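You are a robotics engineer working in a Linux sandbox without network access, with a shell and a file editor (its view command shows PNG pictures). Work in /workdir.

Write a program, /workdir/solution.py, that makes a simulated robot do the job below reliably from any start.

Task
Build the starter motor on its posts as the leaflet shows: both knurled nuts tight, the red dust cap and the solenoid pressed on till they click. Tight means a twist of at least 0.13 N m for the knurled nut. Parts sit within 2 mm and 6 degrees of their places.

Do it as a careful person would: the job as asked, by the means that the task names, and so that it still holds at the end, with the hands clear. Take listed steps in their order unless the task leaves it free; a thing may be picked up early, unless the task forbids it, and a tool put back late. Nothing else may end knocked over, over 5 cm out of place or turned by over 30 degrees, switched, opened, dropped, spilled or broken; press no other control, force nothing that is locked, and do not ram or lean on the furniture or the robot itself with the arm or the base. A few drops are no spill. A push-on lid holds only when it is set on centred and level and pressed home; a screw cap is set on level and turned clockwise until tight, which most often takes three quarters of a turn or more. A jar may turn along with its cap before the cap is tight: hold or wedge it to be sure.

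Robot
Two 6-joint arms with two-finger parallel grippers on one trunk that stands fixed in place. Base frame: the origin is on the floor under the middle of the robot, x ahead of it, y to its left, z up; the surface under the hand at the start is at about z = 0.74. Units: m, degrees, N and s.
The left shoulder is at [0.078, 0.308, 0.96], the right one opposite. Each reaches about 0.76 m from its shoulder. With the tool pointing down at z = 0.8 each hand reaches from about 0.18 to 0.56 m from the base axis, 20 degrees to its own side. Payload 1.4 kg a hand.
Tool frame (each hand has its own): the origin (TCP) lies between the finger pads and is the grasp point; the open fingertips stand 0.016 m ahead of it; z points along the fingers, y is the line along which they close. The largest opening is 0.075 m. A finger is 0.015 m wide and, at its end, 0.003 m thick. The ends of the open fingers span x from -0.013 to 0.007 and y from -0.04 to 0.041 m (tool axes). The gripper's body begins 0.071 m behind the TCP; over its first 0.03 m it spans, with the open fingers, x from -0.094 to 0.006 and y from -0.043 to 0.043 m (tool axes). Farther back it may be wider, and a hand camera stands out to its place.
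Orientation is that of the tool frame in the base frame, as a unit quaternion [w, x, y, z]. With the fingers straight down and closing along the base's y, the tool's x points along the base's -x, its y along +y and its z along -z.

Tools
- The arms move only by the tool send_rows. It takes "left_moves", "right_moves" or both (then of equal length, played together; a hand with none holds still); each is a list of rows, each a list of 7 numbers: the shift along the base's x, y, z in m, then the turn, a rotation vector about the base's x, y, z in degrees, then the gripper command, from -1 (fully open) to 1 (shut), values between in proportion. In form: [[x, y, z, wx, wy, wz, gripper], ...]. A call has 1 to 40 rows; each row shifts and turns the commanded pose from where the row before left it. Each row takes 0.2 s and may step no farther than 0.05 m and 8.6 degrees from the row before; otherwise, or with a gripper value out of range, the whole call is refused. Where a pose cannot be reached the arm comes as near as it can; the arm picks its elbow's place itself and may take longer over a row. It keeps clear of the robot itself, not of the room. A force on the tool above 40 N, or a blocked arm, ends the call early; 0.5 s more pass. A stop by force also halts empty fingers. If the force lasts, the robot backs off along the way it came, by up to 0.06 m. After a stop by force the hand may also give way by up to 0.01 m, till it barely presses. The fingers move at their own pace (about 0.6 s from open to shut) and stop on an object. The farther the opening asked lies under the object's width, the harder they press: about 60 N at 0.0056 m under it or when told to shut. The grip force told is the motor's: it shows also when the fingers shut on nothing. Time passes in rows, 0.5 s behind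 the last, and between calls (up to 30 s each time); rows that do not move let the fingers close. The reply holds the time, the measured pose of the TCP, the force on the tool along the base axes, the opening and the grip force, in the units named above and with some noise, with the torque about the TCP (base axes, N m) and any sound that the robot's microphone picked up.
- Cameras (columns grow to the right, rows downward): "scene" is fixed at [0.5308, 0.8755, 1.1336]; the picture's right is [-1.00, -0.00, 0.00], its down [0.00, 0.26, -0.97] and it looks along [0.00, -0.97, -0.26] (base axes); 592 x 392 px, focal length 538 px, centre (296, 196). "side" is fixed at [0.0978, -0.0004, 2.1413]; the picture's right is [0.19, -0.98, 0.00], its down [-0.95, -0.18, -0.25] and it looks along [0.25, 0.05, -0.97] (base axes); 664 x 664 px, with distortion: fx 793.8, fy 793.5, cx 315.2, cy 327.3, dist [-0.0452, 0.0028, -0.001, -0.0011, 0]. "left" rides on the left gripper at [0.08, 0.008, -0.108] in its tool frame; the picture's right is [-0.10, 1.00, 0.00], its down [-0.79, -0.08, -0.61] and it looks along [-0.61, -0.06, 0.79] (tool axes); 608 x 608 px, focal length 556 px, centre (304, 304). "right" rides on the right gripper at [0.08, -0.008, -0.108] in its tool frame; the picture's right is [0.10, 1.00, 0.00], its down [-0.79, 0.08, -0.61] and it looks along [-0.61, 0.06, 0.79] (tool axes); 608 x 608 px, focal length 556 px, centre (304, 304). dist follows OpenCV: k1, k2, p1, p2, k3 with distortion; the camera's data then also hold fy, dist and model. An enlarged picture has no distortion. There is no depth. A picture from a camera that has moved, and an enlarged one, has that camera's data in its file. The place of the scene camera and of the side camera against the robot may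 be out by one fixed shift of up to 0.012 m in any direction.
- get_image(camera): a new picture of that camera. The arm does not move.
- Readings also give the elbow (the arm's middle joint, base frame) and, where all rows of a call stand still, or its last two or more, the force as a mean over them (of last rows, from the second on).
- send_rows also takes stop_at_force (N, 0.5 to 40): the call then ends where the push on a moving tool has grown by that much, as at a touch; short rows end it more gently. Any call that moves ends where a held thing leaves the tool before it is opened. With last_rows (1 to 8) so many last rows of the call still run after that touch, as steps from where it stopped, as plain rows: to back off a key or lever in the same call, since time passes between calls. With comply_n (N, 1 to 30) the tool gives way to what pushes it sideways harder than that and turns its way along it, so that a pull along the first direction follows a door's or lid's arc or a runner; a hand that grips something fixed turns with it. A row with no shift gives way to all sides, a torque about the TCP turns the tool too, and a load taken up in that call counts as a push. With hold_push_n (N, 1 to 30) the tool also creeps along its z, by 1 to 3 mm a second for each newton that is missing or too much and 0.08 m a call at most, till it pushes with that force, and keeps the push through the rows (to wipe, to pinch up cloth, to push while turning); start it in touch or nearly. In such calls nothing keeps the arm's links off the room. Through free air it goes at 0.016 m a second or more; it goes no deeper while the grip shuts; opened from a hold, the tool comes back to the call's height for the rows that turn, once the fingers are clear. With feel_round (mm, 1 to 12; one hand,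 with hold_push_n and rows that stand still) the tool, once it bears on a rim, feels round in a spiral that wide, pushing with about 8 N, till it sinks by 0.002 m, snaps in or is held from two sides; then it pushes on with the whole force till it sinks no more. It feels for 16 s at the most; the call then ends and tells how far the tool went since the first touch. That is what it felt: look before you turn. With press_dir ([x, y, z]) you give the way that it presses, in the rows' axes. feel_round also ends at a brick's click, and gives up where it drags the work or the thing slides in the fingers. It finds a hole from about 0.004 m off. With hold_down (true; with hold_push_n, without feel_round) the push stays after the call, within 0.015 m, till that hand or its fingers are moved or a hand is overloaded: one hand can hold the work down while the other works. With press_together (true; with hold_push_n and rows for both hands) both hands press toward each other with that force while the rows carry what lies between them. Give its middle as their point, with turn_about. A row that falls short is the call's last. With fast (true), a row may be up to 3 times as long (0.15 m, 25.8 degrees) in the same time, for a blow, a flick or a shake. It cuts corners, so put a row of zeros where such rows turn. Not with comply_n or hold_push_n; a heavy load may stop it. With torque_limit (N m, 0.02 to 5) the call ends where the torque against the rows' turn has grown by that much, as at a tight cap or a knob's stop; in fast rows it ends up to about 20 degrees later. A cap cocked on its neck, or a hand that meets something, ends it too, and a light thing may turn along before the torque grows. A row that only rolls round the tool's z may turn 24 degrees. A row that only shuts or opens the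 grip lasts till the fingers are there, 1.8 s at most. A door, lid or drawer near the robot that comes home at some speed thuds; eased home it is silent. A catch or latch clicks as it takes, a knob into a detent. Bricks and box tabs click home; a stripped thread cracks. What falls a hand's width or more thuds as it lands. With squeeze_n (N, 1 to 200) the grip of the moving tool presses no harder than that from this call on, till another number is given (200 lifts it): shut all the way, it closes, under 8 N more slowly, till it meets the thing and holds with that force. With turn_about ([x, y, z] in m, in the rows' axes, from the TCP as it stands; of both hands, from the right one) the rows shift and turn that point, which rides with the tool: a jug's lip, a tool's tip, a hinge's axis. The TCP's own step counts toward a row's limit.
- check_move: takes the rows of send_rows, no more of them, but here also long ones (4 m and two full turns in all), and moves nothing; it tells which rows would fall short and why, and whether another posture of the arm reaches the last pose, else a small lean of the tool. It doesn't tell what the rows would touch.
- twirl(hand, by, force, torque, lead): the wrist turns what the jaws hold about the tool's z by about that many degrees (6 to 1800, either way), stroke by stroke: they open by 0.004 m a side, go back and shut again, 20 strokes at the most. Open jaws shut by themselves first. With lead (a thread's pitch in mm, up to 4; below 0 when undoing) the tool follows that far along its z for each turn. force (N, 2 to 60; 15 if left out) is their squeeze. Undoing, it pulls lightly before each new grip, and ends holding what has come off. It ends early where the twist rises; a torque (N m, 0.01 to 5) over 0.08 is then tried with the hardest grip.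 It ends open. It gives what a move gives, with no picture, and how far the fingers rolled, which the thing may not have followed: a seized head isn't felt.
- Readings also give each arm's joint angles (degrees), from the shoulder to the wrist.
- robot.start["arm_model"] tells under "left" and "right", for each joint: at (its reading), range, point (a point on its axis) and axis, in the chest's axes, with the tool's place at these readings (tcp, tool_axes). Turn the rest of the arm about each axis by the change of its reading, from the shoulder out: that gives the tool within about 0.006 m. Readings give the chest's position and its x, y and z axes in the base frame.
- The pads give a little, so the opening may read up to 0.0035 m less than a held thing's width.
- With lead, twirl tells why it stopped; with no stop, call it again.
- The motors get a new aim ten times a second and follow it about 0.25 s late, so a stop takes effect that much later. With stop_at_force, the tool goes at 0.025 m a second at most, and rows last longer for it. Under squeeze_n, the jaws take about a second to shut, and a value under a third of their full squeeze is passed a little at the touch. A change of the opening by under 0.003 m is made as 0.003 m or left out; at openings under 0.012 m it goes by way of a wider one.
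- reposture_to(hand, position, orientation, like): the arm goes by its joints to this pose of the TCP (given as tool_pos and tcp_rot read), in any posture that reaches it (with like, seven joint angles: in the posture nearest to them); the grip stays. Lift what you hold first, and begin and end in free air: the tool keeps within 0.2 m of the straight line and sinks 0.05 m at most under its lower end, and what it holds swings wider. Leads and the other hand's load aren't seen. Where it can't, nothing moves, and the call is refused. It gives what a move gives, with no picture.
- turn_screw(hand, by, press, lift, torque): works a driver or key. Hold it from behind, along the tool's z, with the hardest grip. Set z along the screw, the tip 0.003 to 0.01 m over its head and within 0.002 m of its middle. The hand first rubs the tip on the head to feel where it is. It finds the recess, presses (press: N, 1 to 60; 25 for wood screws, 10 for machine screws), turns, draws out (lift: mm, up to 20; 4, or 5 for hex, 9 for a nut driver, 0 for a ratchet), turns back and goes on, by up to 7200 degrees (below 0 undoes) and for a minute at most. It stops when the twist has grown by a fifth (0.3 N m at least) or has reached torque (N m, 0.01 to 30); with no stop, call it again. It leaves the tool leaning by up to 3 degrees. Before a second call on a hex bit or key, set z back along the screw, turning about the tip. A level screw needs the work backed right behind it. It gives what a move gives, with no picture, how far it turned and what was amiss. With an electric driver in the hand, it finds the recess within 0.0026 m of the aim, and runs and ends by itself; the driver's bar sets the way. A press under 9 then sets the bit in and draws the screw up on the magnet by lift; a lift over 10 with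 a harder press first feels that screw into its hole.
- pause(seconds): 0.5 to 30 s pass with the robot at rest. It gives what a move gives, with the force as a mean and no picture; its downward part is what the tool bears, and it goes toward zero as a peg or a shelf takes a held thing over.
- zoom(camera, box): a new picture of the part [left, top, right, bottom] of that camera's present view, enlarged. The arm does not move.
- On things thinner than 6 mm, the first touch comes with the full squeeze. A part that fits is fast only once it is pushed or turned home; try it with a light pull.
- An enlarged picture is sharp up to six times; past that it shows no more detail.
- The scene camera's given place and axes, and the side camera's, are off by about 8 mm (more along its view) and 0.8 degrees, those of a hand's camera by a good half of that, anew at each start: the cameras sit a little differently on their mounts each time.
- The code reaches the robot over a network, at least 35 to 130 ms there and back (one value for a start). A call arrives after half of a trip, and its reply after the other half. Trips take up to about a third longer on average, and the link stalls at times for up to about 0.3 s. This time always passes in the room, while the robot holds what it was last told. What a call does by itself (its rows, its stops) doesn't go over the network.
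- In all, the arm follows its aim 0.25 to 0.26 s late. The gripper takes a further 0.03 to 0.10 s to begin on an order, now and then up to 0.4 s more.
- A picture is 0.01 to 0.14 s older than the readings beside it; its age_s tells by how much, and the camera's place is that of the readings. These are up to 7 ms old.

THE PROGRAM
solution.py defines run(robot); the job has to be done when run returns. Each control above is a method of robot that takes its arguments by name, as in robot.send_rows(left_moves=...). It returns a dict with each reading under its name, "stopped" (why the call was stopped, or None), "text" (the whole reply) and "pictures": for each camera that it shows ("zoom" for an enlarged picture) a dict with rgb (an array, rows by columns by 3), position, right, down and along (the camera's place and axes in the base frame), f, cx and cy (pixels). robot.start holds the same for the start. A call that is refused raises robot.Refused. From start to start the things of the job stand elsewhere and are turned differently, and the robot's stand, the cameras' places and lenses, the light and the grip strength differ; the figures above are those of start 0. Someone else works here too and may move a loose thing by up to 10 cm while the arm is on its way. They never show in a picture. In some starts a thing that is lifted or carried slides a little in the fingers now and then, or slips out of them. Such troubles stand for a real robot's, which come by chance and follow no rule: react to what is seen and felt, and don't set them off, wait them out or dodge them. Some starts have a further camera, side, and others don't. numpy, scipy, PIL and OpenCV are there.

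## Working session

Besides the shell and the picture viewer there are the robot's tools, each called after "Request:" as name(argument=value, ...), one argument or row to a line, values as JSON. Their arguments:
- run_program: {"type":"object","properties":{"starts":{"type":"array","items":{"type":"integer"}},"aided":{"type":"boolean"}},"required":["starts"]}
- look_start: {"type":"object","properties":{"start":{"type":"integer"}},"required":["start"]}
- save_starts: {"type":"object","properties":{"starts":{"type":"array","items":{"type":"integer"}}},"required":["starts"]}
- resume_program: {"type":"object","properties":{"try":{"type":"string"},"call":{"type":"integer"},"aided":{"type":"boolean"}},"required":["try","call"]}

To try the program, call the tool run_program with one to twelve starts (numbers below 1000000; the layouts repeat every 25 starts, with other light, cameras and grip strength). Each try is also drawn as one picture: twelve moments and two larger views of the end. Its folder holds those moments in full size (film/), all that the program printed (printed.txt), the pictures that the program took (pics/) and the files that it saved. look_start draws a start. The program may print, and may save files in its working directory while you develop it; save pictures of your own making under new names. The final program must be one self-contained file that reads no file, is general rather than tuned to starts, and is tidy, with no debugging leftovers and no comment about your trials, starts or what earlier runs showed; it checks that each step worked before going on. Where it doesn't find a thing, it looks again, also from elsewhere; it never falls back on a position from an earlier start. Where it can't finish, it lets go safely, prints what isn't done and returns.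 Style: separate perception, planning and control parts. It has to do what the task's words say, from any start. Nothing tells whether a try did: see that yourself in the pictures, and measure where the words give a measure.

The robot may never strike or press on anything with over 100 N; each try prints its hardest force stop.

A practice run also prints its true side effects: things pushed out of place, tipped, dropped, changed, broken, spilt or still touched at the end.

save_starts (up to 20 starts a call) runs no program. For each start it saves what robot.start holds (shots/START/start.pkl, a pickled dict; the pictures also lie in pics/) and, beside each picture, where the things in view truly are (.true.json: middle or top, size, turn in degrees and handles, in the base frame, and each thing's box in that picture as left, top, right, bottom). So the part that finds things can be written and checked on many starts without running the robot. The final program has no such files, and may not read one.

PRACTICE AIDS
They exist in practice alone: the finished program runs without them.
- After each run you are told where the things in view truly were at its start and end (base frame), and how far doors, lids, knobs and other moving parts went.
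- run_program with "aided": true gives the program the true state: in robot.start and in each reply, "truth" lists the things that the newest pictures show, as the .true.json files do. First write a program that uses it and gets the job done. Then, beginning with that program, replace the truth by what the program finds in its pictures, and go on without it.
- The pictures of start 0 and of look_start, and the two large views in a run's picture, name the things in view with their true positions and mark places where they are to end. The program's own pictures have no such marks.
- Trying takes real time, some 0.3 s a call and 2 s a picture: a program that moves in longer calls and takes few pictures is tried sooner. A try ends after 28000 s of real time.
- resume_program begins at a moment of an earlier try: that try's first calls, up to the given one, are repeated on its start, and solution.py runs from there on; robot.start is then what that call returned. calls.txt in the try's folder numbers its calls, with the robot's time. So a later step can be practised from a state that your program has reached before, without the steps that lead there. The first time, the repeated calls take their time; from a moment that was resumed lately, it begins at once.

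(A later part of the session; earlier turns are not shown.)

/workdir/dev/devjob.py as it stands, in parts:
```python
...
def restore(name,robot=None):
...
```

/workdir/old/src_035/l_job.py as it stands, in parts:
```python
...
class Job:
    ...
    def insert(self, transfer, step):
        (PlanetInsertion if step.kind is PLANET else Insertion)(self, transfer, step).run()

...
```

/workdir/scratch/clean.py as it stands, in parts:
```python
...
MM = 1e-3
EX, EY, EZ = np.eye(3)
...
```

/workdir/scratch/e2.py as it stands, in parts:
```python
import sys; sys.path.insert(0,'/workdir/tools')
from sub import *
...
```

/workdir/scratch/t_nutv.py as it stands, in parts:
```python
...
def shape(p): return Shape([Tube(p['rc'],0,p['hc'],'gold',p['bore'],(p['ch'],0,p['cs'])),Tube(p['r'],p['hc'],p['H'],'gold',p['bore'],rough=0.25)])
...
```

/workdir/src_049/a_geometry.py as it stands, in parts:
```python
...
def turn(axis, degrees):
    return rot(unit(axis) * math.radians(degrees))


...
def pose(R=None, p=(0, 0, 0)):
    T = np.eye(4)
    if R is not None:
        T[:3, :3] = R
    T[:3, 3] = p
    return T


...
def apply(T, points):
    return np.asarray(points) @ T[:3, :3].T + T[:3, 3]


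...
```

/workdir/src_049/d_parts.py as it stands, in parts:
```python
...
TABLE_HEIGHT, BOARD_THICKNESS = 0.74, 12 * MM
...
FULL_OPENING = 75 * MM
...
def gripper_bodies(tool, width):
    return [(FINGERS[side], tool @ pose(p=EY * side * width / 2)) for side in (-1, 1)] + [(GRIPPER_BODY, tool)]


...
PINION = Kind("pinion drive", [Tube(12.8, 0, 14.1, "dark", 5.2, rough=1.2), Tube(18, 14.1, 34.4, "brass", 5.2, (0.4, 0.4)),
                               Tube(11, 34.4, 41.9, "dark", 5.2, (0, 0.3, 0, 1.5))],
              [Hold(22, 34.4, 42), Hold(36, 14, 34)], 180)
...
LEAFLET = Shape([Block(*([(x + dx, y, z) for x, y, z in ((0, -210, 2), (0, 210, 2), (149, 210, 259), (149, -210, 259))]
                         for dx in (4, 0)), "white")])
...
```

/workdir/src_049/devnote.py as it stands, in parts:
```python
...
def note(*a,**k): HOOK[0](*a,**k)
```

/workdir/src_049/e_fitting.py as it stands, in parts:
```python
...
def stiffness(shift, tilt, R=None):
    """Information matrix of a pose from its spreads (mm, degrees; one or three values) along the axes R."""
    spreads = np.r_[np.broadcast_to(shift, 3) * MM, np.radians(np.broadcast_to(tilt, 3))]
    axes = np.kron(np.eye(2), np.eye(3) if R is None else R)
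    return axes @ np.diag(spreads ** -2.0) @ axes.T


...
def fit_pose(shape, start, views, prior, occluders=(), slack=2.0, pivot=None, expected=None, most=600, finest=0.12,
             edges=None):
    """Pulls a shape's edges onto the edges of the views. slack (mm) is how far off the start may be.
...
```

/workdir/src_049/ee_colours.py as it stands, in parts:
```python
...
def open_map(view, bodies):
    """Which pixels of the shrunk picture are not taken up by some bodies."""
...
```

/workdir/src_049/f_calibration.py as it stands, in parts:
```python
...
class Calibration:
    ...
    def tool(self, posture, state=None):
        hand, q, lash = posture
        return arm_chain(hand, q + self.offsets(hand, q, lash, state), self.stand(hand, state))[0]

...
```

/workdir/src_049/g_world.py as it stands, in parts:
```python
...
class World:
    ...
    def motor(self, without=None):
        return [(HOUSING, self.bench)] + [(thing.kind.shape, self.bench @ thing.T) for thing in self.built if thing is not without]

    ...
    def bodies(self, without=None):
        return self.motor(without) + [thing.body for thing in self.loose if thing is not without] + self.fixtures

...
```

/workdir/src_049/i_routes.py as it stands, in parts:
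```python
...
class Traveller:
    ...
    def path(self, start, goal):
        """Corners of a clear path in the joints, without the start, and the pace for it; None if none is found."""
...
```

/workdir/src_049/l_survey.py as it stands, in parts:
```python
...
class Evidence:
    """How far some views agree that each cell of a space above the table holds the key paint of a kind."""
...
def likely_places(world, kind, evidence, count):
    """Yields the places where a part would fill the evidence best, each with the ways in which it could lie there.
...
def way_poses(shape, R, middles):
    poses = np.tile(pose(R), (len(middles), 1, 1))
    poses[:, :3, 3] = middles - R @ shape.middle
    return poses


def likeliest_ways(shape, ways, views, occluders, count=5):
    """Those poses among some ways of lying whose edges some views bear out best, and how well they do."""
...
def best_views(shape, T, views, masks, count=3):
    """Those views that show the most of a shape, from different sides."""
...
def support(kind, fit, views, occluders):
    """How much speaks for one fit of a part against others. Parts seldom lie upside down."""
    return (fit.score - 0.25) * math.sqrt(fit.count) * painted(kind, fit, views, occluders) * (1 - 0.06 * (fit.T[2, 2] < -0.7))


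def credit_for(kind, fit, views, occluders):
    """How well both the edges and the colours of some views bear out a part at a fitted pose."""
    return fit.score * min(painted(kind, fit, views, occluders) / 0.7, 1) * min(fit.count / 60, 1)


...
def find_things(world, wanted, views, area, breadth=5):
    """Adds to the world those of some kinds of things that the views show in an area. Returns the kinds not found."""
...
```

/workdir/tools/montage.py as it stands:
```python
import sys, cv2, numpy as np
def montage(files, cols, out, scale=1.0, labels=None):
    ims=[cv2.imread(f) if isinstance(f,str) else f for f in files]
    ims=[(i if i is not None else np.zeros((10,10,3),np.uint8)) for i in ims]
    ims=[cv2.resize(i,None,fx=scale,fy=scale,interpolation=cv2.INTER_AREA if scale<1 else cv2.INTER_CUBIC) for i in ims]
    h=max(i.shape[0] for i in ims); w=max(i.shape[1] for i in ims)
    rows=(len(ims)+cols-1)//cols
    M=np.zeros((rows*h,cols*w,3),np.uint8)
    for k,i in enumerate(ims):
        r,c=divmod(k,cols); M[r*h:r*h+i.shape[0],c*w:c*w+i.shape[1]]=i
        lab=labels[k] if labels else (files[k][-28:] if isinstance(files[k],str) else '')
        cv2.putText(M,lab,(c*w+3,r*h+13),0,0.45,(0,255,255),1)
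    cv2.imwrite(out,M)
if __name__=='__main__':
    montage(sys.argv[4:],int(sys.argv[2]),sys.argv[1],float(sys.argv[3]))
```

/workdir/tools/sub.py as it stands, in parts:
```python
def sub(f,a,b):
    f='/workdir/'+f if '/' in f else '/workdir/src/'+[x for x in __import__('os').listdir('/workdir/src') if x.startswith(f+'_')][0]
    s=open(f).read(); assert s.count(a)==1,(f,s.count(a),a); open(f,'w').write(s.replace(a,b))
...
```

```bash
cd /workdir; awk '$1>=97 && $1<=112' runs/049_start50/notes.txt | cut -c1-170; ls runs/049_start50/n/*.jpg | tr '\n' ' '; echo; awk '$1>=67 && $1<=82' runs/049_start71/notes.txt | cut -c1-150; N=runs/049_start50/n; python3 tools/montage.py /tmp/m1.png 2 0.55 $N/062_locate.jpg $N/077_locate.jpg $N/082_load.jpg $(ls $N/*after.jpg | head -1)
```

```text
 97 215.7 wiggle foot [-0.   -1.22 23.91] strain [-0.01 -0.66  0.38 -0.06 -0.79 -0.13]
 98 218.4 after score [0.45 0.31] n [387 181] moved [ 0.1  -0.72  2.1  -0.77 -0.39 -1.88] anchors [0.73 0.83] paint 0.78
 99 232.5 after score [0.33 0.28] n [226 237] moved [-0.21 -0.81  2.07 -0.47  0.2   0.04] anchors [0.84 0.75] paint 0.59
100 246.4 after score [0.34 0.29] n [226 230] moved [ 0.38  0.59  2.14  1.4  -0.58 -0.09] anchors [0.85 0.73] paint 0.72
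101 262.1 after score [0.4  0.27] n [277 299] moved [-0.06  0.6   2.22  1.36  0.04  0.03] anchors [0.85 0.78] paint 0.49
102 277.6 found missing ['pinion drive'] doubtful []
103 283.2 found missing ['pinion drive'] doubtful []
104 293.1 found missing ['pinion drive'] doubtful []
105 325.6 candidate kind pinion drive credit 0.06 at [ 282.14 -370.73  756.79] score [0.19 0.36] n [298 310]
106 325.6 found missing ['pinion drive'] doubtful []
107 336.1 candidate kind pinion drive credit 0.07 at [ 282.31 -409.89  756.65] score [0.36 0.12] n [307 193]
108 336.1 candidate kind pinion drive credit 0.06 at [ 282.14 -370.73  756.79] score [0.19 0.36] n [298 310]
109 336.1 found missing ['pinion drive'] doubtful []
110 348.5 candidate kind pinion drive credit 0.04 at [ 280.93 -383.24  756.31] score [0.25 0.18 0.18] n [306 296 149]
111 348.5 candidate kind pinion drive credit 0.04 at [ 281.4  -375.33  756.55] score [0.31 0.21 0.09] n [307 300 118]
112 348.5 found missing ['pinion drive'] doubtful []
runs/049_start50/n/062_locate.jpg runs/049_start50/n/077_locate.jpg runs/049_start50/n/082_load.jpg runs/049_start50/n/084_load.jpg runs/049_start50/n/098_after.jpg runs/049_start50/n/099_after.jpg runs/049_start50/n/100_after.jpg runs/049_start50/n/101_after.jpg runs/049_start50/n/114_after.jpg runs/049_start50/n/115_after.jpg runs/049_start50/n/132_after.jpg runs/049_start50/n/133_after.jpg runs/049_start50/n/143_after.jpg runs/049_start50/n/144_after.jpg runs/049_start50/n/164_after.jpg runs/049_start50/n/165_after.jpg 
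 67 143.4 locate score [0.61] n [337] moved [ 1.29  1.51  0.37 -0.88  1.    0.08] paint 0.69
 68 148.2 at grip miss [-0.56 -0.07  0.36  0.1  -0.49  0.26]
 69 150.1 shut width 0.0209 miss [-1.01  0.54  0.43  0.12 -0.43  0.35]
 70 151.1 lifted lag 3.0276246618067826 strain [ 0.01 -0.56  0.17  0.23  0.11 -0.25]
 71 152.3 lifted lag 2.3592939894143488 strain [-0.16 -0.43  0.37  0.03  0.02 -0.27]
 72 161.5 TROUBLE trouble the pinion drive has left the hand
 73 179.2 candidate kind pinion drive credit 0.06 at [ 669.72 -292.78  757.91] score [0.29 0.22 0.4 ] n [262  92 165]
 74 179.2 candidate kind pinion drive credit 0.08 at [ 646.74 -297.84  757.74] score [0.29 0.29 0.45] n [273 166 215]
 75 179.2 candidate kind pinion drive credit 0.03 at [ 689.96 -286.23  757.79] score [0.28 0.14 0.37] n [262  85 105]
 76 179.2 found missing ['pinion drive'] doubtful []
 77 189.7 candidate kind pinion drive credit 0.13 at [ 691.16 -299.85  758.1 ] score [0.14 0.15 0.5 ] n [296 317 255]
 78 189.7 candidate kind pinion drive credit 0.04 at [ 665.74 -287.04  758.06] score [0.33 0.11 0.31] n [208 261 191]
 79 189.7 found missing ['pinion drive'] doubtful []
 80 201.0 candidate kind pinion drive credit 0.08 at [ 682.19 -290.48  758.14] score [0.27 0.14 0.36] n [261 319 202]
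 81 201.0 candidate kind pinion drive credit 0.07 at [ 672.42 -290.34  758.15] score [0.3  0.14 0.31] n [202 313 177]
 82 201.0 found missing ['pinion drive'] doubtful []
```

View /tmp/m1.png

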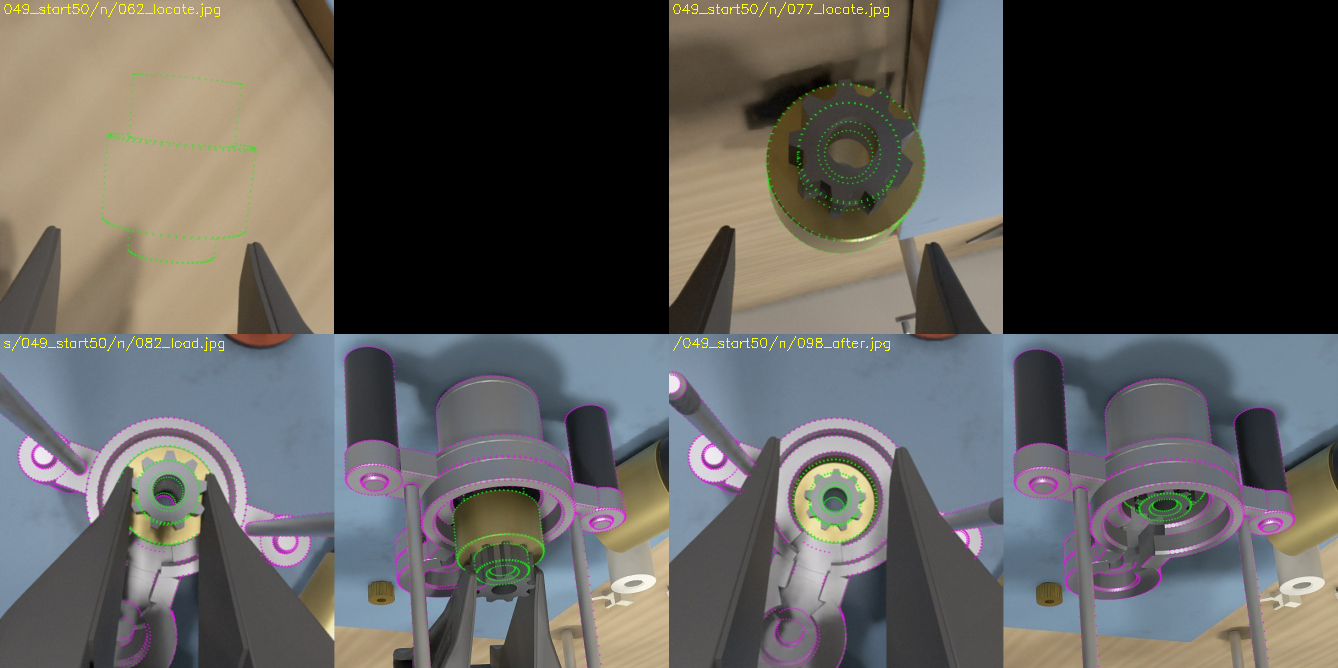

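```bash
cd /workdir; sed -n 62,300p src/l_survey.py; ls runs/049_start50/*.pkl runs/049_start71/*.pkl | tr '\n' ' '
```

```text
class Evidence:
    """How far some views agree that each cell of a space above the table holds the key paint of a kind."""

    def __init__(self, kind, views, masks, area, table):
        self.corner = np.r_[area[0], table - 3 * CELL]
        self.size = np.r_[(area[1] - area[0]) / CELL, (2 * kind.shape.radius + BOARD_THICKNESS) / CELL + 6].astype(int)
        sums = np.zeros((*self.size[::-1], 2), np.float32)
        for view, mask in zip(views, masks):
            image = np.max([paint_map(view, paint) for paint in KEY_PAINTS[kind]], 0)
            image = cv2.blur(np.dstack([np.minimum(image, mask), mask]), (2, 2), anchor=(0, 0))
            lens = np.array([[view.f, 0, view.centre[0] - SHRINK], [0, view.f, view.centre[1] - SHRINK], [0, 0, SHRINK]])
            projection = lens @ inv(view.camera)[:3] @ pose(np.eye(3) * CELL, self.corner)
            for k, layer in enumerate(sums):
                layer += cv2.warpPerspective(image, np.c_[projection[:, :2], projection[:, 2:] @ [k, 1]], tuple(self.size[:2].tolist()),
                                             flags=cv2.WARP_INVERSE_MAP | cv2.INTER_NEAREST)
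        self.cells = np.ascontiguousarray((sums[..., 0] / (sums[..., 1] + 100)).T)

    def at(self, middles, offsets):
        """For each of some middles the mean evidence at some offsets from it."""
        cells = ((middles[:, None] - self.corner + offsets) / CELL + 0.5).astype(np.int32)
        return self.cells.take(np.ravel_multi_index(cells.T, self.size, mode="clip")).mean(0)

    def spots(self, world, reach):
        """Places on the table within some reach of which there is something, but for those behind the leaflet's foot."""
        found = cv2.dilate((self.cells[:, :, 3:].max(2) > 0.45).astype(np.uint8), np.ones((2 * int(reach / CELL) + 1,) * 2, np.uint8))
        spots = np.argwhere(found) * CELL + self.corner[:2]
        x, y, _ = apply(inv(world.leaflet), np.c_[spots, spots[:, 0]]).T
        return spots[(x < 0) | (np.abs(y) > 0.215)]


def attitudes(kind):
    """The ways in which a part can rest on level ground, but for turns that hardly show."""
    turns = range(0, kind.period, 15) if kind in (FORK, BRACKET, BRUSH_PLATE) else [0]
    ways = [turn(EZ, a) @ turn(EY, tilt) for tilt in ([0] if kind.flips else [0, 180]) for a in turns]
    if kind.lying_tilt:
        ways += [turn(EZ, a) @ turn(EY, kind.lying_tilt) for a in range(0, 180 if kind.flips else 360, 10 if kind.height > 50 * MM else 20)]
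    return ways


def rest_heights(world, shape, R, spots):
    """The height of a shape's middle when it is let down, turned by R, on the table, and on the board at some spots."""
    axes = world.bench[:3, :3]
    points = (shape.skin - shape.middle) @ R.T @ axes
    points = points[np.argsort(points[:, 2])]
    points = points[points[:, 2] < points[0, 2] + BOARD_THICKNESS + 3 * MM]
    points = points[np.sort(np.unique(np.floor(points[:, :2] / (4 * MM)) @ [1, 999], return_index=True)[1])]
    local = (spots - world.board) @ axes[:2, :2]
    over = np.ones((len(spots), len(points)), bool)
    for k in (0, 1):
        places, rows = np.unique(np.round(local[:, k] / MM), return_inverse=True)
        over &= (np.abs(places[:, None] * MM + points[:, k]) < BOARD_HALF[k] - MM)[rows]
    return world.board_top - BOARD_THICKNESS - points[0, 2], over.any(1) * (world.board_top - points[over.argmax(1), 2])


def resting_places(world, kind, spots):
    """Attitudes of a part, each with the places of its middle at which it could rest so: level, or off the board's edge."""
    local = (spots - world.board) @ world.bench[:2, :2]
    for R in attitudes(kind):
        table, board = rest_heights(world, kind.shape, R, spots)
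        yield R, np.c_[spots, np.maximum(table, board)][world.on_board(spots, 5 * MM) | (board < table + 4 * MM)]
        for axis, side in itertools.product((0, 1), (-1, 1)):
            outward, beyond = world.bench[:3, axis] * side, local[:, axis] * side - BOARD_HALF[axis]
            within = kind.shape.radius if kind is CARRIER else 4 * MM
            near = spots[(beyond > -within) & (beyond < kind.shape.radius) & (np.abs(local[:, 1 - axis]) < BOARD_HALF[1 - axis] + 10 * MM)]
            if len(near) and (R[2, 2] > 0.9 and kind.stands or R[2, 2] < -0.9 and not kind.period or abs(R[:, 2] @ outward) > 0.3):
                for leaning in (turn(cross(EZ, outward), tilt) @ R for tilt in (13, 20, 28, 38)):
                    table, board = rest_heights(world, kind.shape, leaning, near)
                    yield leaning, np.c_[near, np.maximum(table, board)][np.abs(board - table + MM) < 3 * MM]


@functools.lru_cache(256)
def telling_points(kind, up):
    """Points, from its middle, at which a part shows its key paint when a direction of it is up, and points round those."""
    shape = Shape([solid for solid in kind.shape.solids if getattr(solid, "paint", None) in KEY_PAINTS[kind]])
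    inside, outside = shape.bulk(), shape.bulk(3.0, 6.0)
    if KEY_PAINTS[kind][0] in ("steel", "copper", "brown"):
        inside = shape.bulk(-2.0, 0.0, 600)
        inside = inside[np.isinf(kind.shape.cast(shape.middle + up, inside + np.array(up) * 3 * MM)[0])]
        outside = outside[np.argsort(np.linalg.norm(outside[:, None] - inside, axis=2).min(1))[:100]]
    return [np.random.default_rng(0).permutation(points)[:40] - kind.shape.middle for points in (inside, outside)]


def likely_places(world, kind, evidence, count):
    """Yields the places where a part would fill the evidence best, each with the ways in which it could lie there.

    A way is an attitude, places for the part's middle, and how well it would fill the evidence at each."""
    shape, ways = kind.shape, []
    for R, middles in resting_places(world, kind, evidence.spots(world, shape.radius / 3)):
        inside, outside = (points @ R.T for points in telling_points(kind, tuple(R[2].round())))
        for some, least in ((3, 0.12), (9, 0.25)):
            middles = middles[evidence.at(middles, inside[:some]) > least]
        if len(middles):
            ways.append((R, middles, evidence.at(middles, inside) - 0.85 * evidence.at(middles, outside)))
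    for _ in range(count if ways else 0):
        _, middles, merits = max(ways, key=lambda way: way[2].max())
        middle, best, here = middles[merits.argmax()], merits.max(), []
        if best < 0.06:
            return
        for R, middles, merits in ways:
            distances = np.linalg.norm(middles - middle, axis=1)
            near = (distances < 0.4 * shape.radius + 4 * MM) & (merits > 0.4 * best - 0.05)
            if near.any():
                here.append((R, middles[near], merits[near]))
            merits[distances < 0.8 * shape.radius] = -1
        yield sorted(here, key=lambda way: -way[2].max() - 0.1 * (way[0][2, 2] > 0.999))[:30]


def way_poses(shape, R, middles):
    poses = np.tile(pose(R), (len(middles), 1, 1))
    poses[:, :3, 3] = middles - R @ shape.middle
    return poses


def likeliest_ways(shape, ways, views, occluders, count=5):
    """Those poses among some ways of lying whose edges some views bear out best, and how well they do."""
    starts = []
    for R, middles, merits in ways:
        poses = way_poses(shape, R, middles)
        edges = [seen_edges(shape, poses[merits.argmax()], view, occluders, 80) for view in views]
        borne = sum(pose_merits(shape, poses, view, some, 1.6) for view, some in zip(views, edges))
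        merits = borne / (sum(len(some[0]) for some in edges) + 20) + 0.25 * merits
        starts.append((merits.max(), poses[merits.argmax()]))
    starts.sort(key=lambda start: -start[0])
    return starts[0][0], [T for _, T in starts[:count] + [start for start in starts[count:] if start[1][2, 2] > 0.999][:2]]


def best_views(shape, T, views, masks, count=3):
    """Those views that show the most of a shape, from different sides."""
    points, middle = apply(T, shape.bulk(count=50)), apply(T, shape.middle)
    shares = np.array([look_up(mask, view, points).mean() for view, mask in zip(views, masks)])
    merits = shares ** 2 / np.sqrt([view.pixel_size(middle) for view in views])
    lines = np.array([unit(view.eye - middle) for view in views])
    chosen = []
    while len(chosen) < count and shares[merits.argmax()] > 0.3 and merits.max() > 0:
        chosen.append(merits.argmax())
        merits *= np.clip(0.5 + np.linalg.norm(lines - lines[chosen[-1]], axis=1), 0, 1)
        merits[chosen[-1]] = 0
    return [views[k] for k in chosen]


def other_ways(kind, T):
    """Poses that differ from one only in ways that hardly show: turned about the axis, or end for end."""
    turns = spins(wrap(np.arange(0, kind.period, 12), kind.period)) if kind.period and kind is not FORK else np.eye(4)[None]
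    return T @ (np.concatenate([turns, end_for_end(kind) @ turns]) if kind in (NUT, CAP, RING) else turns)


def refined(kind, T, views, occluders, prior):
    """The best fit of a part among the ways in which it may lie where it was found. The way given wins a close call."""
    if kind is FRAME:
        return fit_part(kind, T, views, prior, occluders, 1.5)
    given, *others = other_ways(kind, T)
    if len(others) > 3:
        others.sort(key=lambda T: -support(kind, fit_pose(kind.shape, T, views, prior, occluders, 0.3, most=250), views, occluders))
    fits = [fit_pose(kind.shape, T, views, prior, occluders, 1.5) for T in [given, *others[:3]]]
    return max(fits, key=lambda fit: support(kind, fit, views, occluders) * (1.03 if fit is fits[0] else 1))


def painted(kind, fit, views, occluders):
    shares = [paint_share(kind, T, [view], occluders) for view, T in zip(views, fit.seen_at)]
    return np.average(shares, weights=fit.counts + 1e-6)


def support(kind, fit, views, occluders):
    """How much speaks for one fit of a part against others. Parts seldom lie upside down."""
    return (fit.score - 0.25) * math.sqrt(fit.count) * painted(kind, fit, views, occluders) * (1 - 0.06 * (fit.T[2, 2] < -0.7))


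def credit_for(kind, fit, views, occluders):
    """How well both the edges and the colours of some views bear out a part at a fitted pose."""
    return fit.score * min(painted(kind, fit, views, occluders) / 0.7, 1) * min(fit.count / 60, 1)


def grounded(world, kind, T):
    """A fitted pose made level and set on the ground, where it is nearly so."""
    middle, axis = apply(T, kind.shape.middle), T[:3, 2]
    tilt = min((0, kind.lying_tilt, 180), key=lambda tilt: abs(tilt - angle_between(axis, EZ)))
    if abs(tilt - angle_between(axis, EZ)) < 3 + 0.04 / kind.shape.radius:
        T = turned_about(T, aligning(axis, turn(EZ, yaw_of(axis)) @ turn(EY, tilt)[:, 2]), middle)
    drop = middle[2] - np.maximum(*rest_heights(world, kind.shape, T[:3, :3], middle[None, :2]))[0]
    return shifted(T, -EZ * drop * (abs(drop) < 4 * MM))


def pierces_leaflet(world, shape, T):
    foot, _, _, head = LEAFLET.solids[0].top
    x, y, z = (apply(inv(world.leaflet) @ T, shape.skin) - foot * [1, 0, 1]).T
    return ((x - z * head[0] / head[2] > 5 * MM) & (np.abs(y) < abs(foot[1]) - 5 * MM)).any()


def candidates(world, kind, count, views, masks, area, breadth):
    """The likeliest things of a kind that some views show in an area, each with its credit as its score."""
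    evidence = Evidence(kind, views, masks, area, world.board_top - BOARD_THICKNESS)
    shape, occluders, prior, places, things = kind.shape, world.bodies(), stiffness((4, 4, 1), (6, 6, 15)), [], []
    for ways in likely_places(world, kind, evidence, 4 * (count + breadth)):
        poses = [way_poses(shape, R, middles)[merits.argmax()] for R, middles, merits in ways[:4]]
        near = best_views(shape, poses[0], views, masks)
        if near and any(least_paint_share(kind, T, near, occluders) > 0.15 for T in poses):
            places.append((*likeliest_ways(shape, ways, near, occluders), near))
        if len(places) == count + breadth:
            break
    for _, starts, near in sorted(places, key=lambda place: -place[0])[:count + breadth // 2]:
        if sum(thing.score > 0.62 for thing in things) < count + (kind in TIERS[-1]):
            fit = max((fit_pose(shape, T, near, prior, occluders, 2.5, most=200) for T in starts),
                      key=lambda fit: support(kind, fit, near, occluders))
            if credit_for(kind, fit, near, occluders) > 0.7 * LEAST_CREDIT and not pierces_leaflet(world, shape, fit.T):
                fit = refined(kind, fit.T, near, occluders, prior)
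                things.append(Thing(kind, grounded(world, kind, fit.T), credit_for(kind, fit, near, occluders)))
            note("candidate", kind=kind.name, credit=round(credit_for(kind, fit, near, occluders), 2), at=apply(fit.T, kind.shape.middle) / MM, fit=fit)
    return things


def is_certain(thing, sure, views, world):
    """Whether a part that has been found needs no closer look."""
    if thing.kind is FRAME:
        occluders = world.bodies(without=thing)
        if not label_turn(fit_pose(FRAME.shape, thing.T, views, stiffness(1, 1), occluders, 1.0), views, occluders)[2]:
            return False
    return thing.score > sure + 0.15 * (thing.T[2, 2] < -0.5 and not thing.kind.flips)


def overlap(a, b):
    """The larger share of either of two bodies that lies within the other's hull."""
    return max((p[0].hull_distance(apply(inv(p[1]) @ q[1], q[0].bulk(count=50))) < 0).mean() for p, q in ((a, b), (b, a)))


def find_things(world, wanted, views, area, breadth=5):
    """Adds to the world those of some kinds of things that the views show in an area. Returns the kinds not found."""
    wanted = list(wanted)
    for tier in TIERS:
        known = [body for body in world.bodies() if body[0] is not LEAFLET]
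        masks = [open_map(view, known) for view in views] if set(tier) & set(wanted) else None
        found = [thing for kind in tier if kind in wanted
                 for thing in candidates(world, kind, wanted.count(kind), views, masks, area, breadth)]
        for thing in sorted(found, key=lambda thing: -thing.score):
            least = CLEAR_CREDIT if world.is_doubted(thing) else LEAST_CREDIT
            if thing.kind in wanted and thing.score > least and all(overlap(thing.body, rival.body) < 0.25 for rival in world.loose):
                wanted.remove(thing.kind)
                world.loose.append(thing)
    return wanted
runs/049_start50/crash.pkl runs/049_start50/end.pkl runs/049_start50/find060.pkl runs/049_start50/find075.pkl runs/049_start50/find104.pkl runs/049_start50/find112.pkl runs/049_start50/find118.pkl runs/049_start50/find130.pkl runs/049_start50/find138.pkl runs/049_start50/find141.pkl runs/049_start50/find150.pkl runs/049_start50/find162.pkl runs/049_start50/find168.pkl runs/049_start50/find174.pkl runs/049_start50/log.pkl runs/049_start50/s0.pkl runs/049_start71/crash.pkl runs/049_start71/end.pkl runs/049_start71/find065.pkl runs/049_start71/find082.pkl runs/049_start71/find088.pkl runs/049_start71/find100.pkl runs/049_start71/find107.pkl runs/049_start71/find118.pkl runs/049_start71/find124.pkl runs/049_start71/find134.pkl runs/049_start71/find142.pkl runs/049_start71/find153.pkl runs/049_start71/find159.pkl runs/049_start71/find167.pkl runs/049_start71/find173.pkl runs/049_start71/log.pkl runs/049_start71/s0.pkl 
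```

```bash
cd /workdir; sed -n 1,48p src/l_survey.py | grep -n "def \|^[A-Z_, ]* =" ; cat > /tmp/ed.py <<'E'
import sys; sys.path.insert(0,'/workdir/tools')
from sub import *
sub('l','''def overlap(a, b):''','''def displaced_things(world, views):
    """The loose parts that some views show not to be in their places any more."""
    masks, things = [open_map(view, world.motor()) for view in views], []
    for thing in world.loose:
        kind, occluders = thing.kind, world.bodies(without=thing)
        near = best_views(kind.shape, thing.T, views, masks)
        if near:
            fit = fit_pose(kind.shape, thing.T, near, stiffness((3, 3, 1), 3), occluders, 2.5, most=200)
            note("still there?", kind=kind.name, credit=round(credit_for(kind, fit, near, occluders), 2), fit=fit)
            things += [thing] * bool(fit.count > 80 and credit_for(kind, fit, near, occluders) < 0.25)
    return things


def overlap(a, b):''')
E
python3 /tmp/ed.py; cd scratch; cat > t_disp.py <<'E'
from t_route import *
import glob
files=sorted(f for p in sys.argv[1:] for f in glob.glob(f'/workdir/runs/{p}/find*.pkl'))
for f in files:
    try: job=restore(f)
    except Exception as e: continue
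    w=job.world; V=job.saved['views']
    if not w.loose: continue
    for v in V: v.hands=gripper_bodies(job.calibration.tool(v.posture),FULL_OPENING)
    out=[]; devnote.HOOK[0]=lambda tag,**k: out.append((k['credit'],k['kind'],int(k['fit'].count),len(k['fit'].scores)))
    t0=time.time(); d=displaced_things(w,V)
    print(f[14:],len(V),[k.name for k in job.saved['kinds']],'gone',[t.kind.name for t in d],[(float(c),n.split()[-1],m,k) for c,n,m,k in sorted(out) if c<0.45],len(out),'%.0fs'%(time.time()-t0),flush=True)
E
timeout 500 python3 t_disp.py '049_start7[0169]' '049_start8*' 049_start65 049_start52 049_start59 | cut -c1-260
```

```text
3:CELL = 2.5 * MM
4:LEAST_CREDIT, CLEAR_CREDIT = 0.3, 0.52
6:TIERS = ([FRAME], [ARMATURE, CAP], [SOLENOID, RING, BRUSH_PLATE], [BRACKET, COVER, PINION], [CARRIER, PLUNGER, FORK],
8:KEY_PAINTS = {kind: kind.shape.paints[:1] for kind in KINDS} | {ARMATURE: ["copper"], PINION: ["brass", "dark"], SOLENOID: ["brass", "black"]}
11:def board_from_afar(view):
22:def housing_from_afar(view):
25:        T = pose(turn(EZ, yaw), near)
33:def coverage(view, points, bodies):
39:def find_table(views, world):
049_start52/find189.pkl 4 ['planet gear'] gone [] [] 6 0s
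049_start65/find060.pkl 4 ['pinion drive'] gone [] [(0.0, 'carrier', 54, 1)] 12 0s
049_start70/find112.pkl 4 ['ring gear'] gone [] [] 13 0s
049_start70/find289.pkl 11 ['field frame'] gone [] [] 8 1s
049_start71/find082.pkl 10 ['pinion drive'] gone ['planet carrier'] [(0.13, 'carrier', 1067, 3)] 15 1s
049_start71/find088.pkl 16 ['pinion drive'] gone ['planet carrier'] [(0.12, 'carrier', 1008, 3)] 17 1s
049_start71/find100.pkl 10 ['pinion drive'] gone ['planet carrier'] [(0.09, 'carrier', 1061, 3), (0.34, 'fork', 405, 2)] 15 0s
049_start71/find107.pkl 16 ['pinion drive'] gone ['planet carrier'] [(0.17, 'carrier', 838, 3)] 17 1s
049_start71/find118.pkl 10 ['pinion drive'] gone ['planet carrier'] [(0.09, 'carrier', 1066, 3)] 15 1s
049_start71/find124.pkl 16 ['pinion drive'] gone ['planet carrier'] [(0.15, 'carrier', 1068, 3)] 17 1s
049_start71/find134.pkl 10 ['pinion drive'] gone ['planet carrier'] [(0.11, 'carrier', 1063, 3), (0.43, 'spring', 42, 1)] 16 1s
049_start71/find142.pkl 16 ['pinion drive'] gone ['planet carrier'] [(0.15, 'carrier', 1078, 3)] 17 1s
049_start71/find153.pkl 10 ['pinion drive'] gone ['planet carrier'] [(0.09, 'carrier', 1073, 3), (0.37, 'gear', 91, 1)] 15 1s
049_start71/find159.pkl 16 ['pinion drive'] gone ['planet carrier'] [(0.17, 'carrier', 1045, 3)] 17 1s
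049_start71/find167.pkl 10 ['pinion drive'] gone ['planet carrier'] [(0.06, 'carrier', 1066, 3)] 15 1s
049_start71/find173.pkl 16 ['pinion drive'] gone ['planet carrier'] [(0.15, 'carrier', 940, 3), (0.44, 'spring', 238, 2)] 17 1s
049_start76/find190.pkl 8 ['planet gear'] gone [] [] 12 0s
049_start79/find186.pkl 4 ['planet gear'] gone [] [(0.39, 'nut', 160, 2)] 11 0s
049_start79/find327.pkl 4 ['brush plate'] gone [] [] 7 0s
049_start81/find323.pkl 4 ['dust cap'] gone [] [] 5 0s
049_start84/find124.pkl 4 ['planet gear'] gone [] [] 12 0s
049_start84/find247.pkl 4 ['gear cover plate'] gone [] [] 9 0s
```

```bash
cd /workdir/scratch; timeout 300 python3 t_disp.py '045_*' '043_*' | grep -v "gone \[\] \[\]" | cut -c1-200; cat > t_f50.py <<'E'
from t_route import *
def prep(f):
    job=restore('/workdir/runs/'+f); V=job.saved['views']
    for v in V: v.hands=gripper_bodies(job.calibration.tool(v.posture),FULL_OPENING)
    devnote.HOOK[0]=lambda tag,**k: tag=='candidate' and print('  ',k['kind'],k['credit'],k['at'].round(),k['fit'].scores,k['fit'].T[:3,2])
    return job,job.world,V
if __name__=='__main__':
    job,w,V=prep('049_start71/find082.pkl')
    d=displaced_things(w,V); w.loose=[t for t in w.loose if t not in d]
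    print(find_things(w,[PINION]+[t.kind for t in d],V,job.saved['area']),[(t.kind.name,t.middle/MM,t.score) for t in w.loose[-2:]])
    job,w,V=prep('049_start50/find075.pkl'); area=job.saved['area']
    masks=[open_map(v,[b for b in w.bodies() if b[0] is not LEAFLET]) for v in V]
    ev=Evidence(PINION,V,masks,area,w.board_top-BOARD_THICKNESS)
    ways=next(likely_places(w,PINION,ev,3))
    for R,m,me in ways[:30:2]: print(R[:,2],(m[me.argmax()]/MM).round(),me.max().round(2),len(m))
    near=best_views(PINION.shape,way_poses(PINION.shape,*ways[0][:2])[0],V,masks)
    for T in likeliest_ways(PINION.shape,ways,near,w.bodies())[1]:
        f=fit_pose(PINION.shape,T,near,stiffness((4,4,1),(6,6,15)),w.bodies(),2.5,most=200); print(T[:3,2],f.T[:3,2],apply(f.T,PINION.shape.middle)/MM,f.scores,support(PINION,f,near,w.bodies()))
        for pivot in (20.95,24.25):
            f2=fit_pose(PINION.shape,f.T@pose(turn(EX,180),EZ*2*pivot*MM),near,stiffness((4,4,1),(6,6,15)),w.bodies(),1.5); print('     flipped',pivot,f2.scores,support(PINION,f2,near,w.bodies()),apply(f2.T,PINION.shape.middle)/MM)
E
python3 t_f50.py
```

```text
043_start25/find148.pkl 3 ['planet gear'] gone [] [(0.33, 'frame', 173, 1), (0.43, 'nut', 32, 1)] 9 0s
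043_start45/find355.pkl 3 ['knurled nut'] gone [] [(0.35, 'spring', 224, 2)] 4 0s
043_start45/find388.pkl 8 ['knurled nut'] gone [] [(0.41, 'spring', 104, 1)] 3 0s
043_start45/find410.pkl 5 ['knurled nut'] gone [] [(0.42, 'spring', 104, 1)] 3 0s
043_start45/find431.pkl 3 ['knurled nut'] gone ['return spring'] [(0.13, 'spring', 112, 1)] 3 0s
045_start58/find288.pkl 3 ['brush plate'] gone ['solenoid'] [(0.03, 'solenoid', 404, 2)] 6 0s
045_start63/find241.pkl 3 ['gear cover plate'] gone [] [(0.0, 'plunger', 53, 1)] 7 0s
045_start63/find285.pkl 6 ['field frame'] gone [] [(0.39, 'solenoid', 282, 1)] 4 0s
045_start67/find075.pkl 3 ['pinion drive'] gone ['planet gear'] [(0.22, 'gear', 314, 3)] 12 0s
045_start68/find089.pkl 3 ['shift fork'] gone ['solenoid plunger'] [(0.18, 'plunger', 180, 1), (0.28, 'nut', 248, 2), (0.39, 'armature', 183, 1)] 10 0s
   pinion drive 0.06 [ 680. -297.  758.] [0.3  0.11 0.33] [-0.08  1.    0.03]
   pinion drive 0.03 [ 669. -287.  758.] [0.3  0.11 0.23] [0.25 0.97 0.05]
   planet carrier 0.05 [ 671. -291.  753.] [0.19 0.17 0.47] [-0.64  0.74  0.2 ]
   planet carrier 0.14 [ 620. -218.  753.] [0.25 0.22 0.19] [0.97 0.05 0.23]
   planet carrier 0.26 [ 621. -256.  753.] [0.26 0.19 0.3 ] [ 0.07 -0.99  0.12]
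[<d_parts.Kind object at 0x7f57bdfb1fd0>, <d_parts.Kind object at 0x7f57c4233360>] [('shift fork', array([569.3 ,  76.88, 751.94]), np.float64(0.7612558238972308)), ('solenoid plunger', array([208.54, -47.49, 762.45]), np.float64(0.6736225037211849))]
[0. 0. 1.] [ 417. -306.  760.] 0.35 69
[-0.94 -0.33 -0.08] [ 419. -296.  758.] 0.43 11
[-0.17 -0.96 -0.22] [ 424. -298.  759.] 0.42 42
[0.5  0.87 0.  ] [ 427. -301.  757.] 0.42 67
[-0.5  -0.87  0.  ] [ 427. -301.  760.] 0.42 54
[-0.94 -0.34  0.  ] [ 419. -296.  757.] 0.42 78
[-0.77 -0.6  -0.22] [ 427. -298.  759.] 0.41 21
[-0.77 -0.63 -0.14] [ 422. -296.  759.] 0.41 22
[-0.76  0.51  0.4 ] [ 429. -298.  759.] 0.41 21
[-0.17  0.96  0.22] [ 427. -301.  758.] 0.41 22
[0.17 0.98 0.  ] [ 427. -303.  757.] 0.4 56
[0.77 0.64 0.  ] [ 424. -301.  757.] 0.4 77
[-0.94 -0.27 -0.21] [ 422. -296.  759.] 0.4 11
[-0.77  0.6   0.22] [ 429. -298.  759.] 0.4 22
[-0.94 -0.3  -0.16] [ 422. -296.  759.] 0.4 20
[0.17 0.98 0.  ] [0.2  0.98 0.03] [ 424.35 -303.4   757.41] [0.36 0.17 0.35] 0.545011801825989
     flipped 20.95 [0.32 0.19 0.32] 0.3582407240314986 [ 424.45 -303.04  756.88]
     flipped 24.25 [0.24 0.23 0.28] 0.0023775380456353976 [ 425.4  -297.87  758.3 ]
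[-0.17  0.96  0.22] [-0.21  0.96  0.2 ] [ 424.23 -302.26  758.24] [0.34 0.18 0.21] -0.09107068130836389
     flipped 20.95 [0.25 0.28 0.3 ] 0.40535891585971634 [ 424.43 -302.54  758.4 ]
     flipped 24.25 [0.2  0.27 0.24] -0.23417781288581974 [ 422.71 -295.83  759.62]
[-1.  0.  0.] [-0.99  0.13  0.01] [ 428.89 -301.04  758.23] [0.53 0.44 0.42] 4.96042272110614
     flipped 20.95 [0.29 0.25 0.18] -0.30233636033642275 [ 429.31 -300.14  758.3 ]
     flipped 24.25 [0.71 0.74 0.77] 13.317361786875633 [ 422.36 -300.36  758.55]
[-0.17 -0.96 -0.22] [-0.14 -0.97 -0.21] [ 425.95 -302.99  758.7 ] [0.33 0.25 0.38] 0.8886212832133269
     flipped 20.95 [0.35 0.2  0.37] 0.73086089710143 [ 424.89 -303.81  759.17]
     flipped 24.25 [0.35 0.19 0.24] 0.06963891907751803 [ 424.65 -309.38  757.1 ]
[-0.17  0.98  0.  ] [-0.14  0.99 -0.01] [ 426.38 -303.01  757.19] [0.36 0.16 0.22] -0.08973201494166182
     flipped 20.95 [0.23 0.21 0.23] -0.4036623817169809 [ 426.49 -302.72  756.85]
     flipped 24.25 [0.2  0.19 0.16] -0.9839292968586458 [ 425.31 -296.34  757.08]
[0. 0. 1.] [0.05 0.   1.  ] [ 425.59 -304.04  759.55] [0.28 0.17 0.25] -0.19616451336412433
     flipped 20.95 [0.37 0.23 0.3 ] 0.31296743250682324 [ 425.82 -303.85  759.08]
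     flipped 24.25 [0.25 0.16 0.34] 0.004260928075099318 [ 425.78 -303.65  766.08]
```

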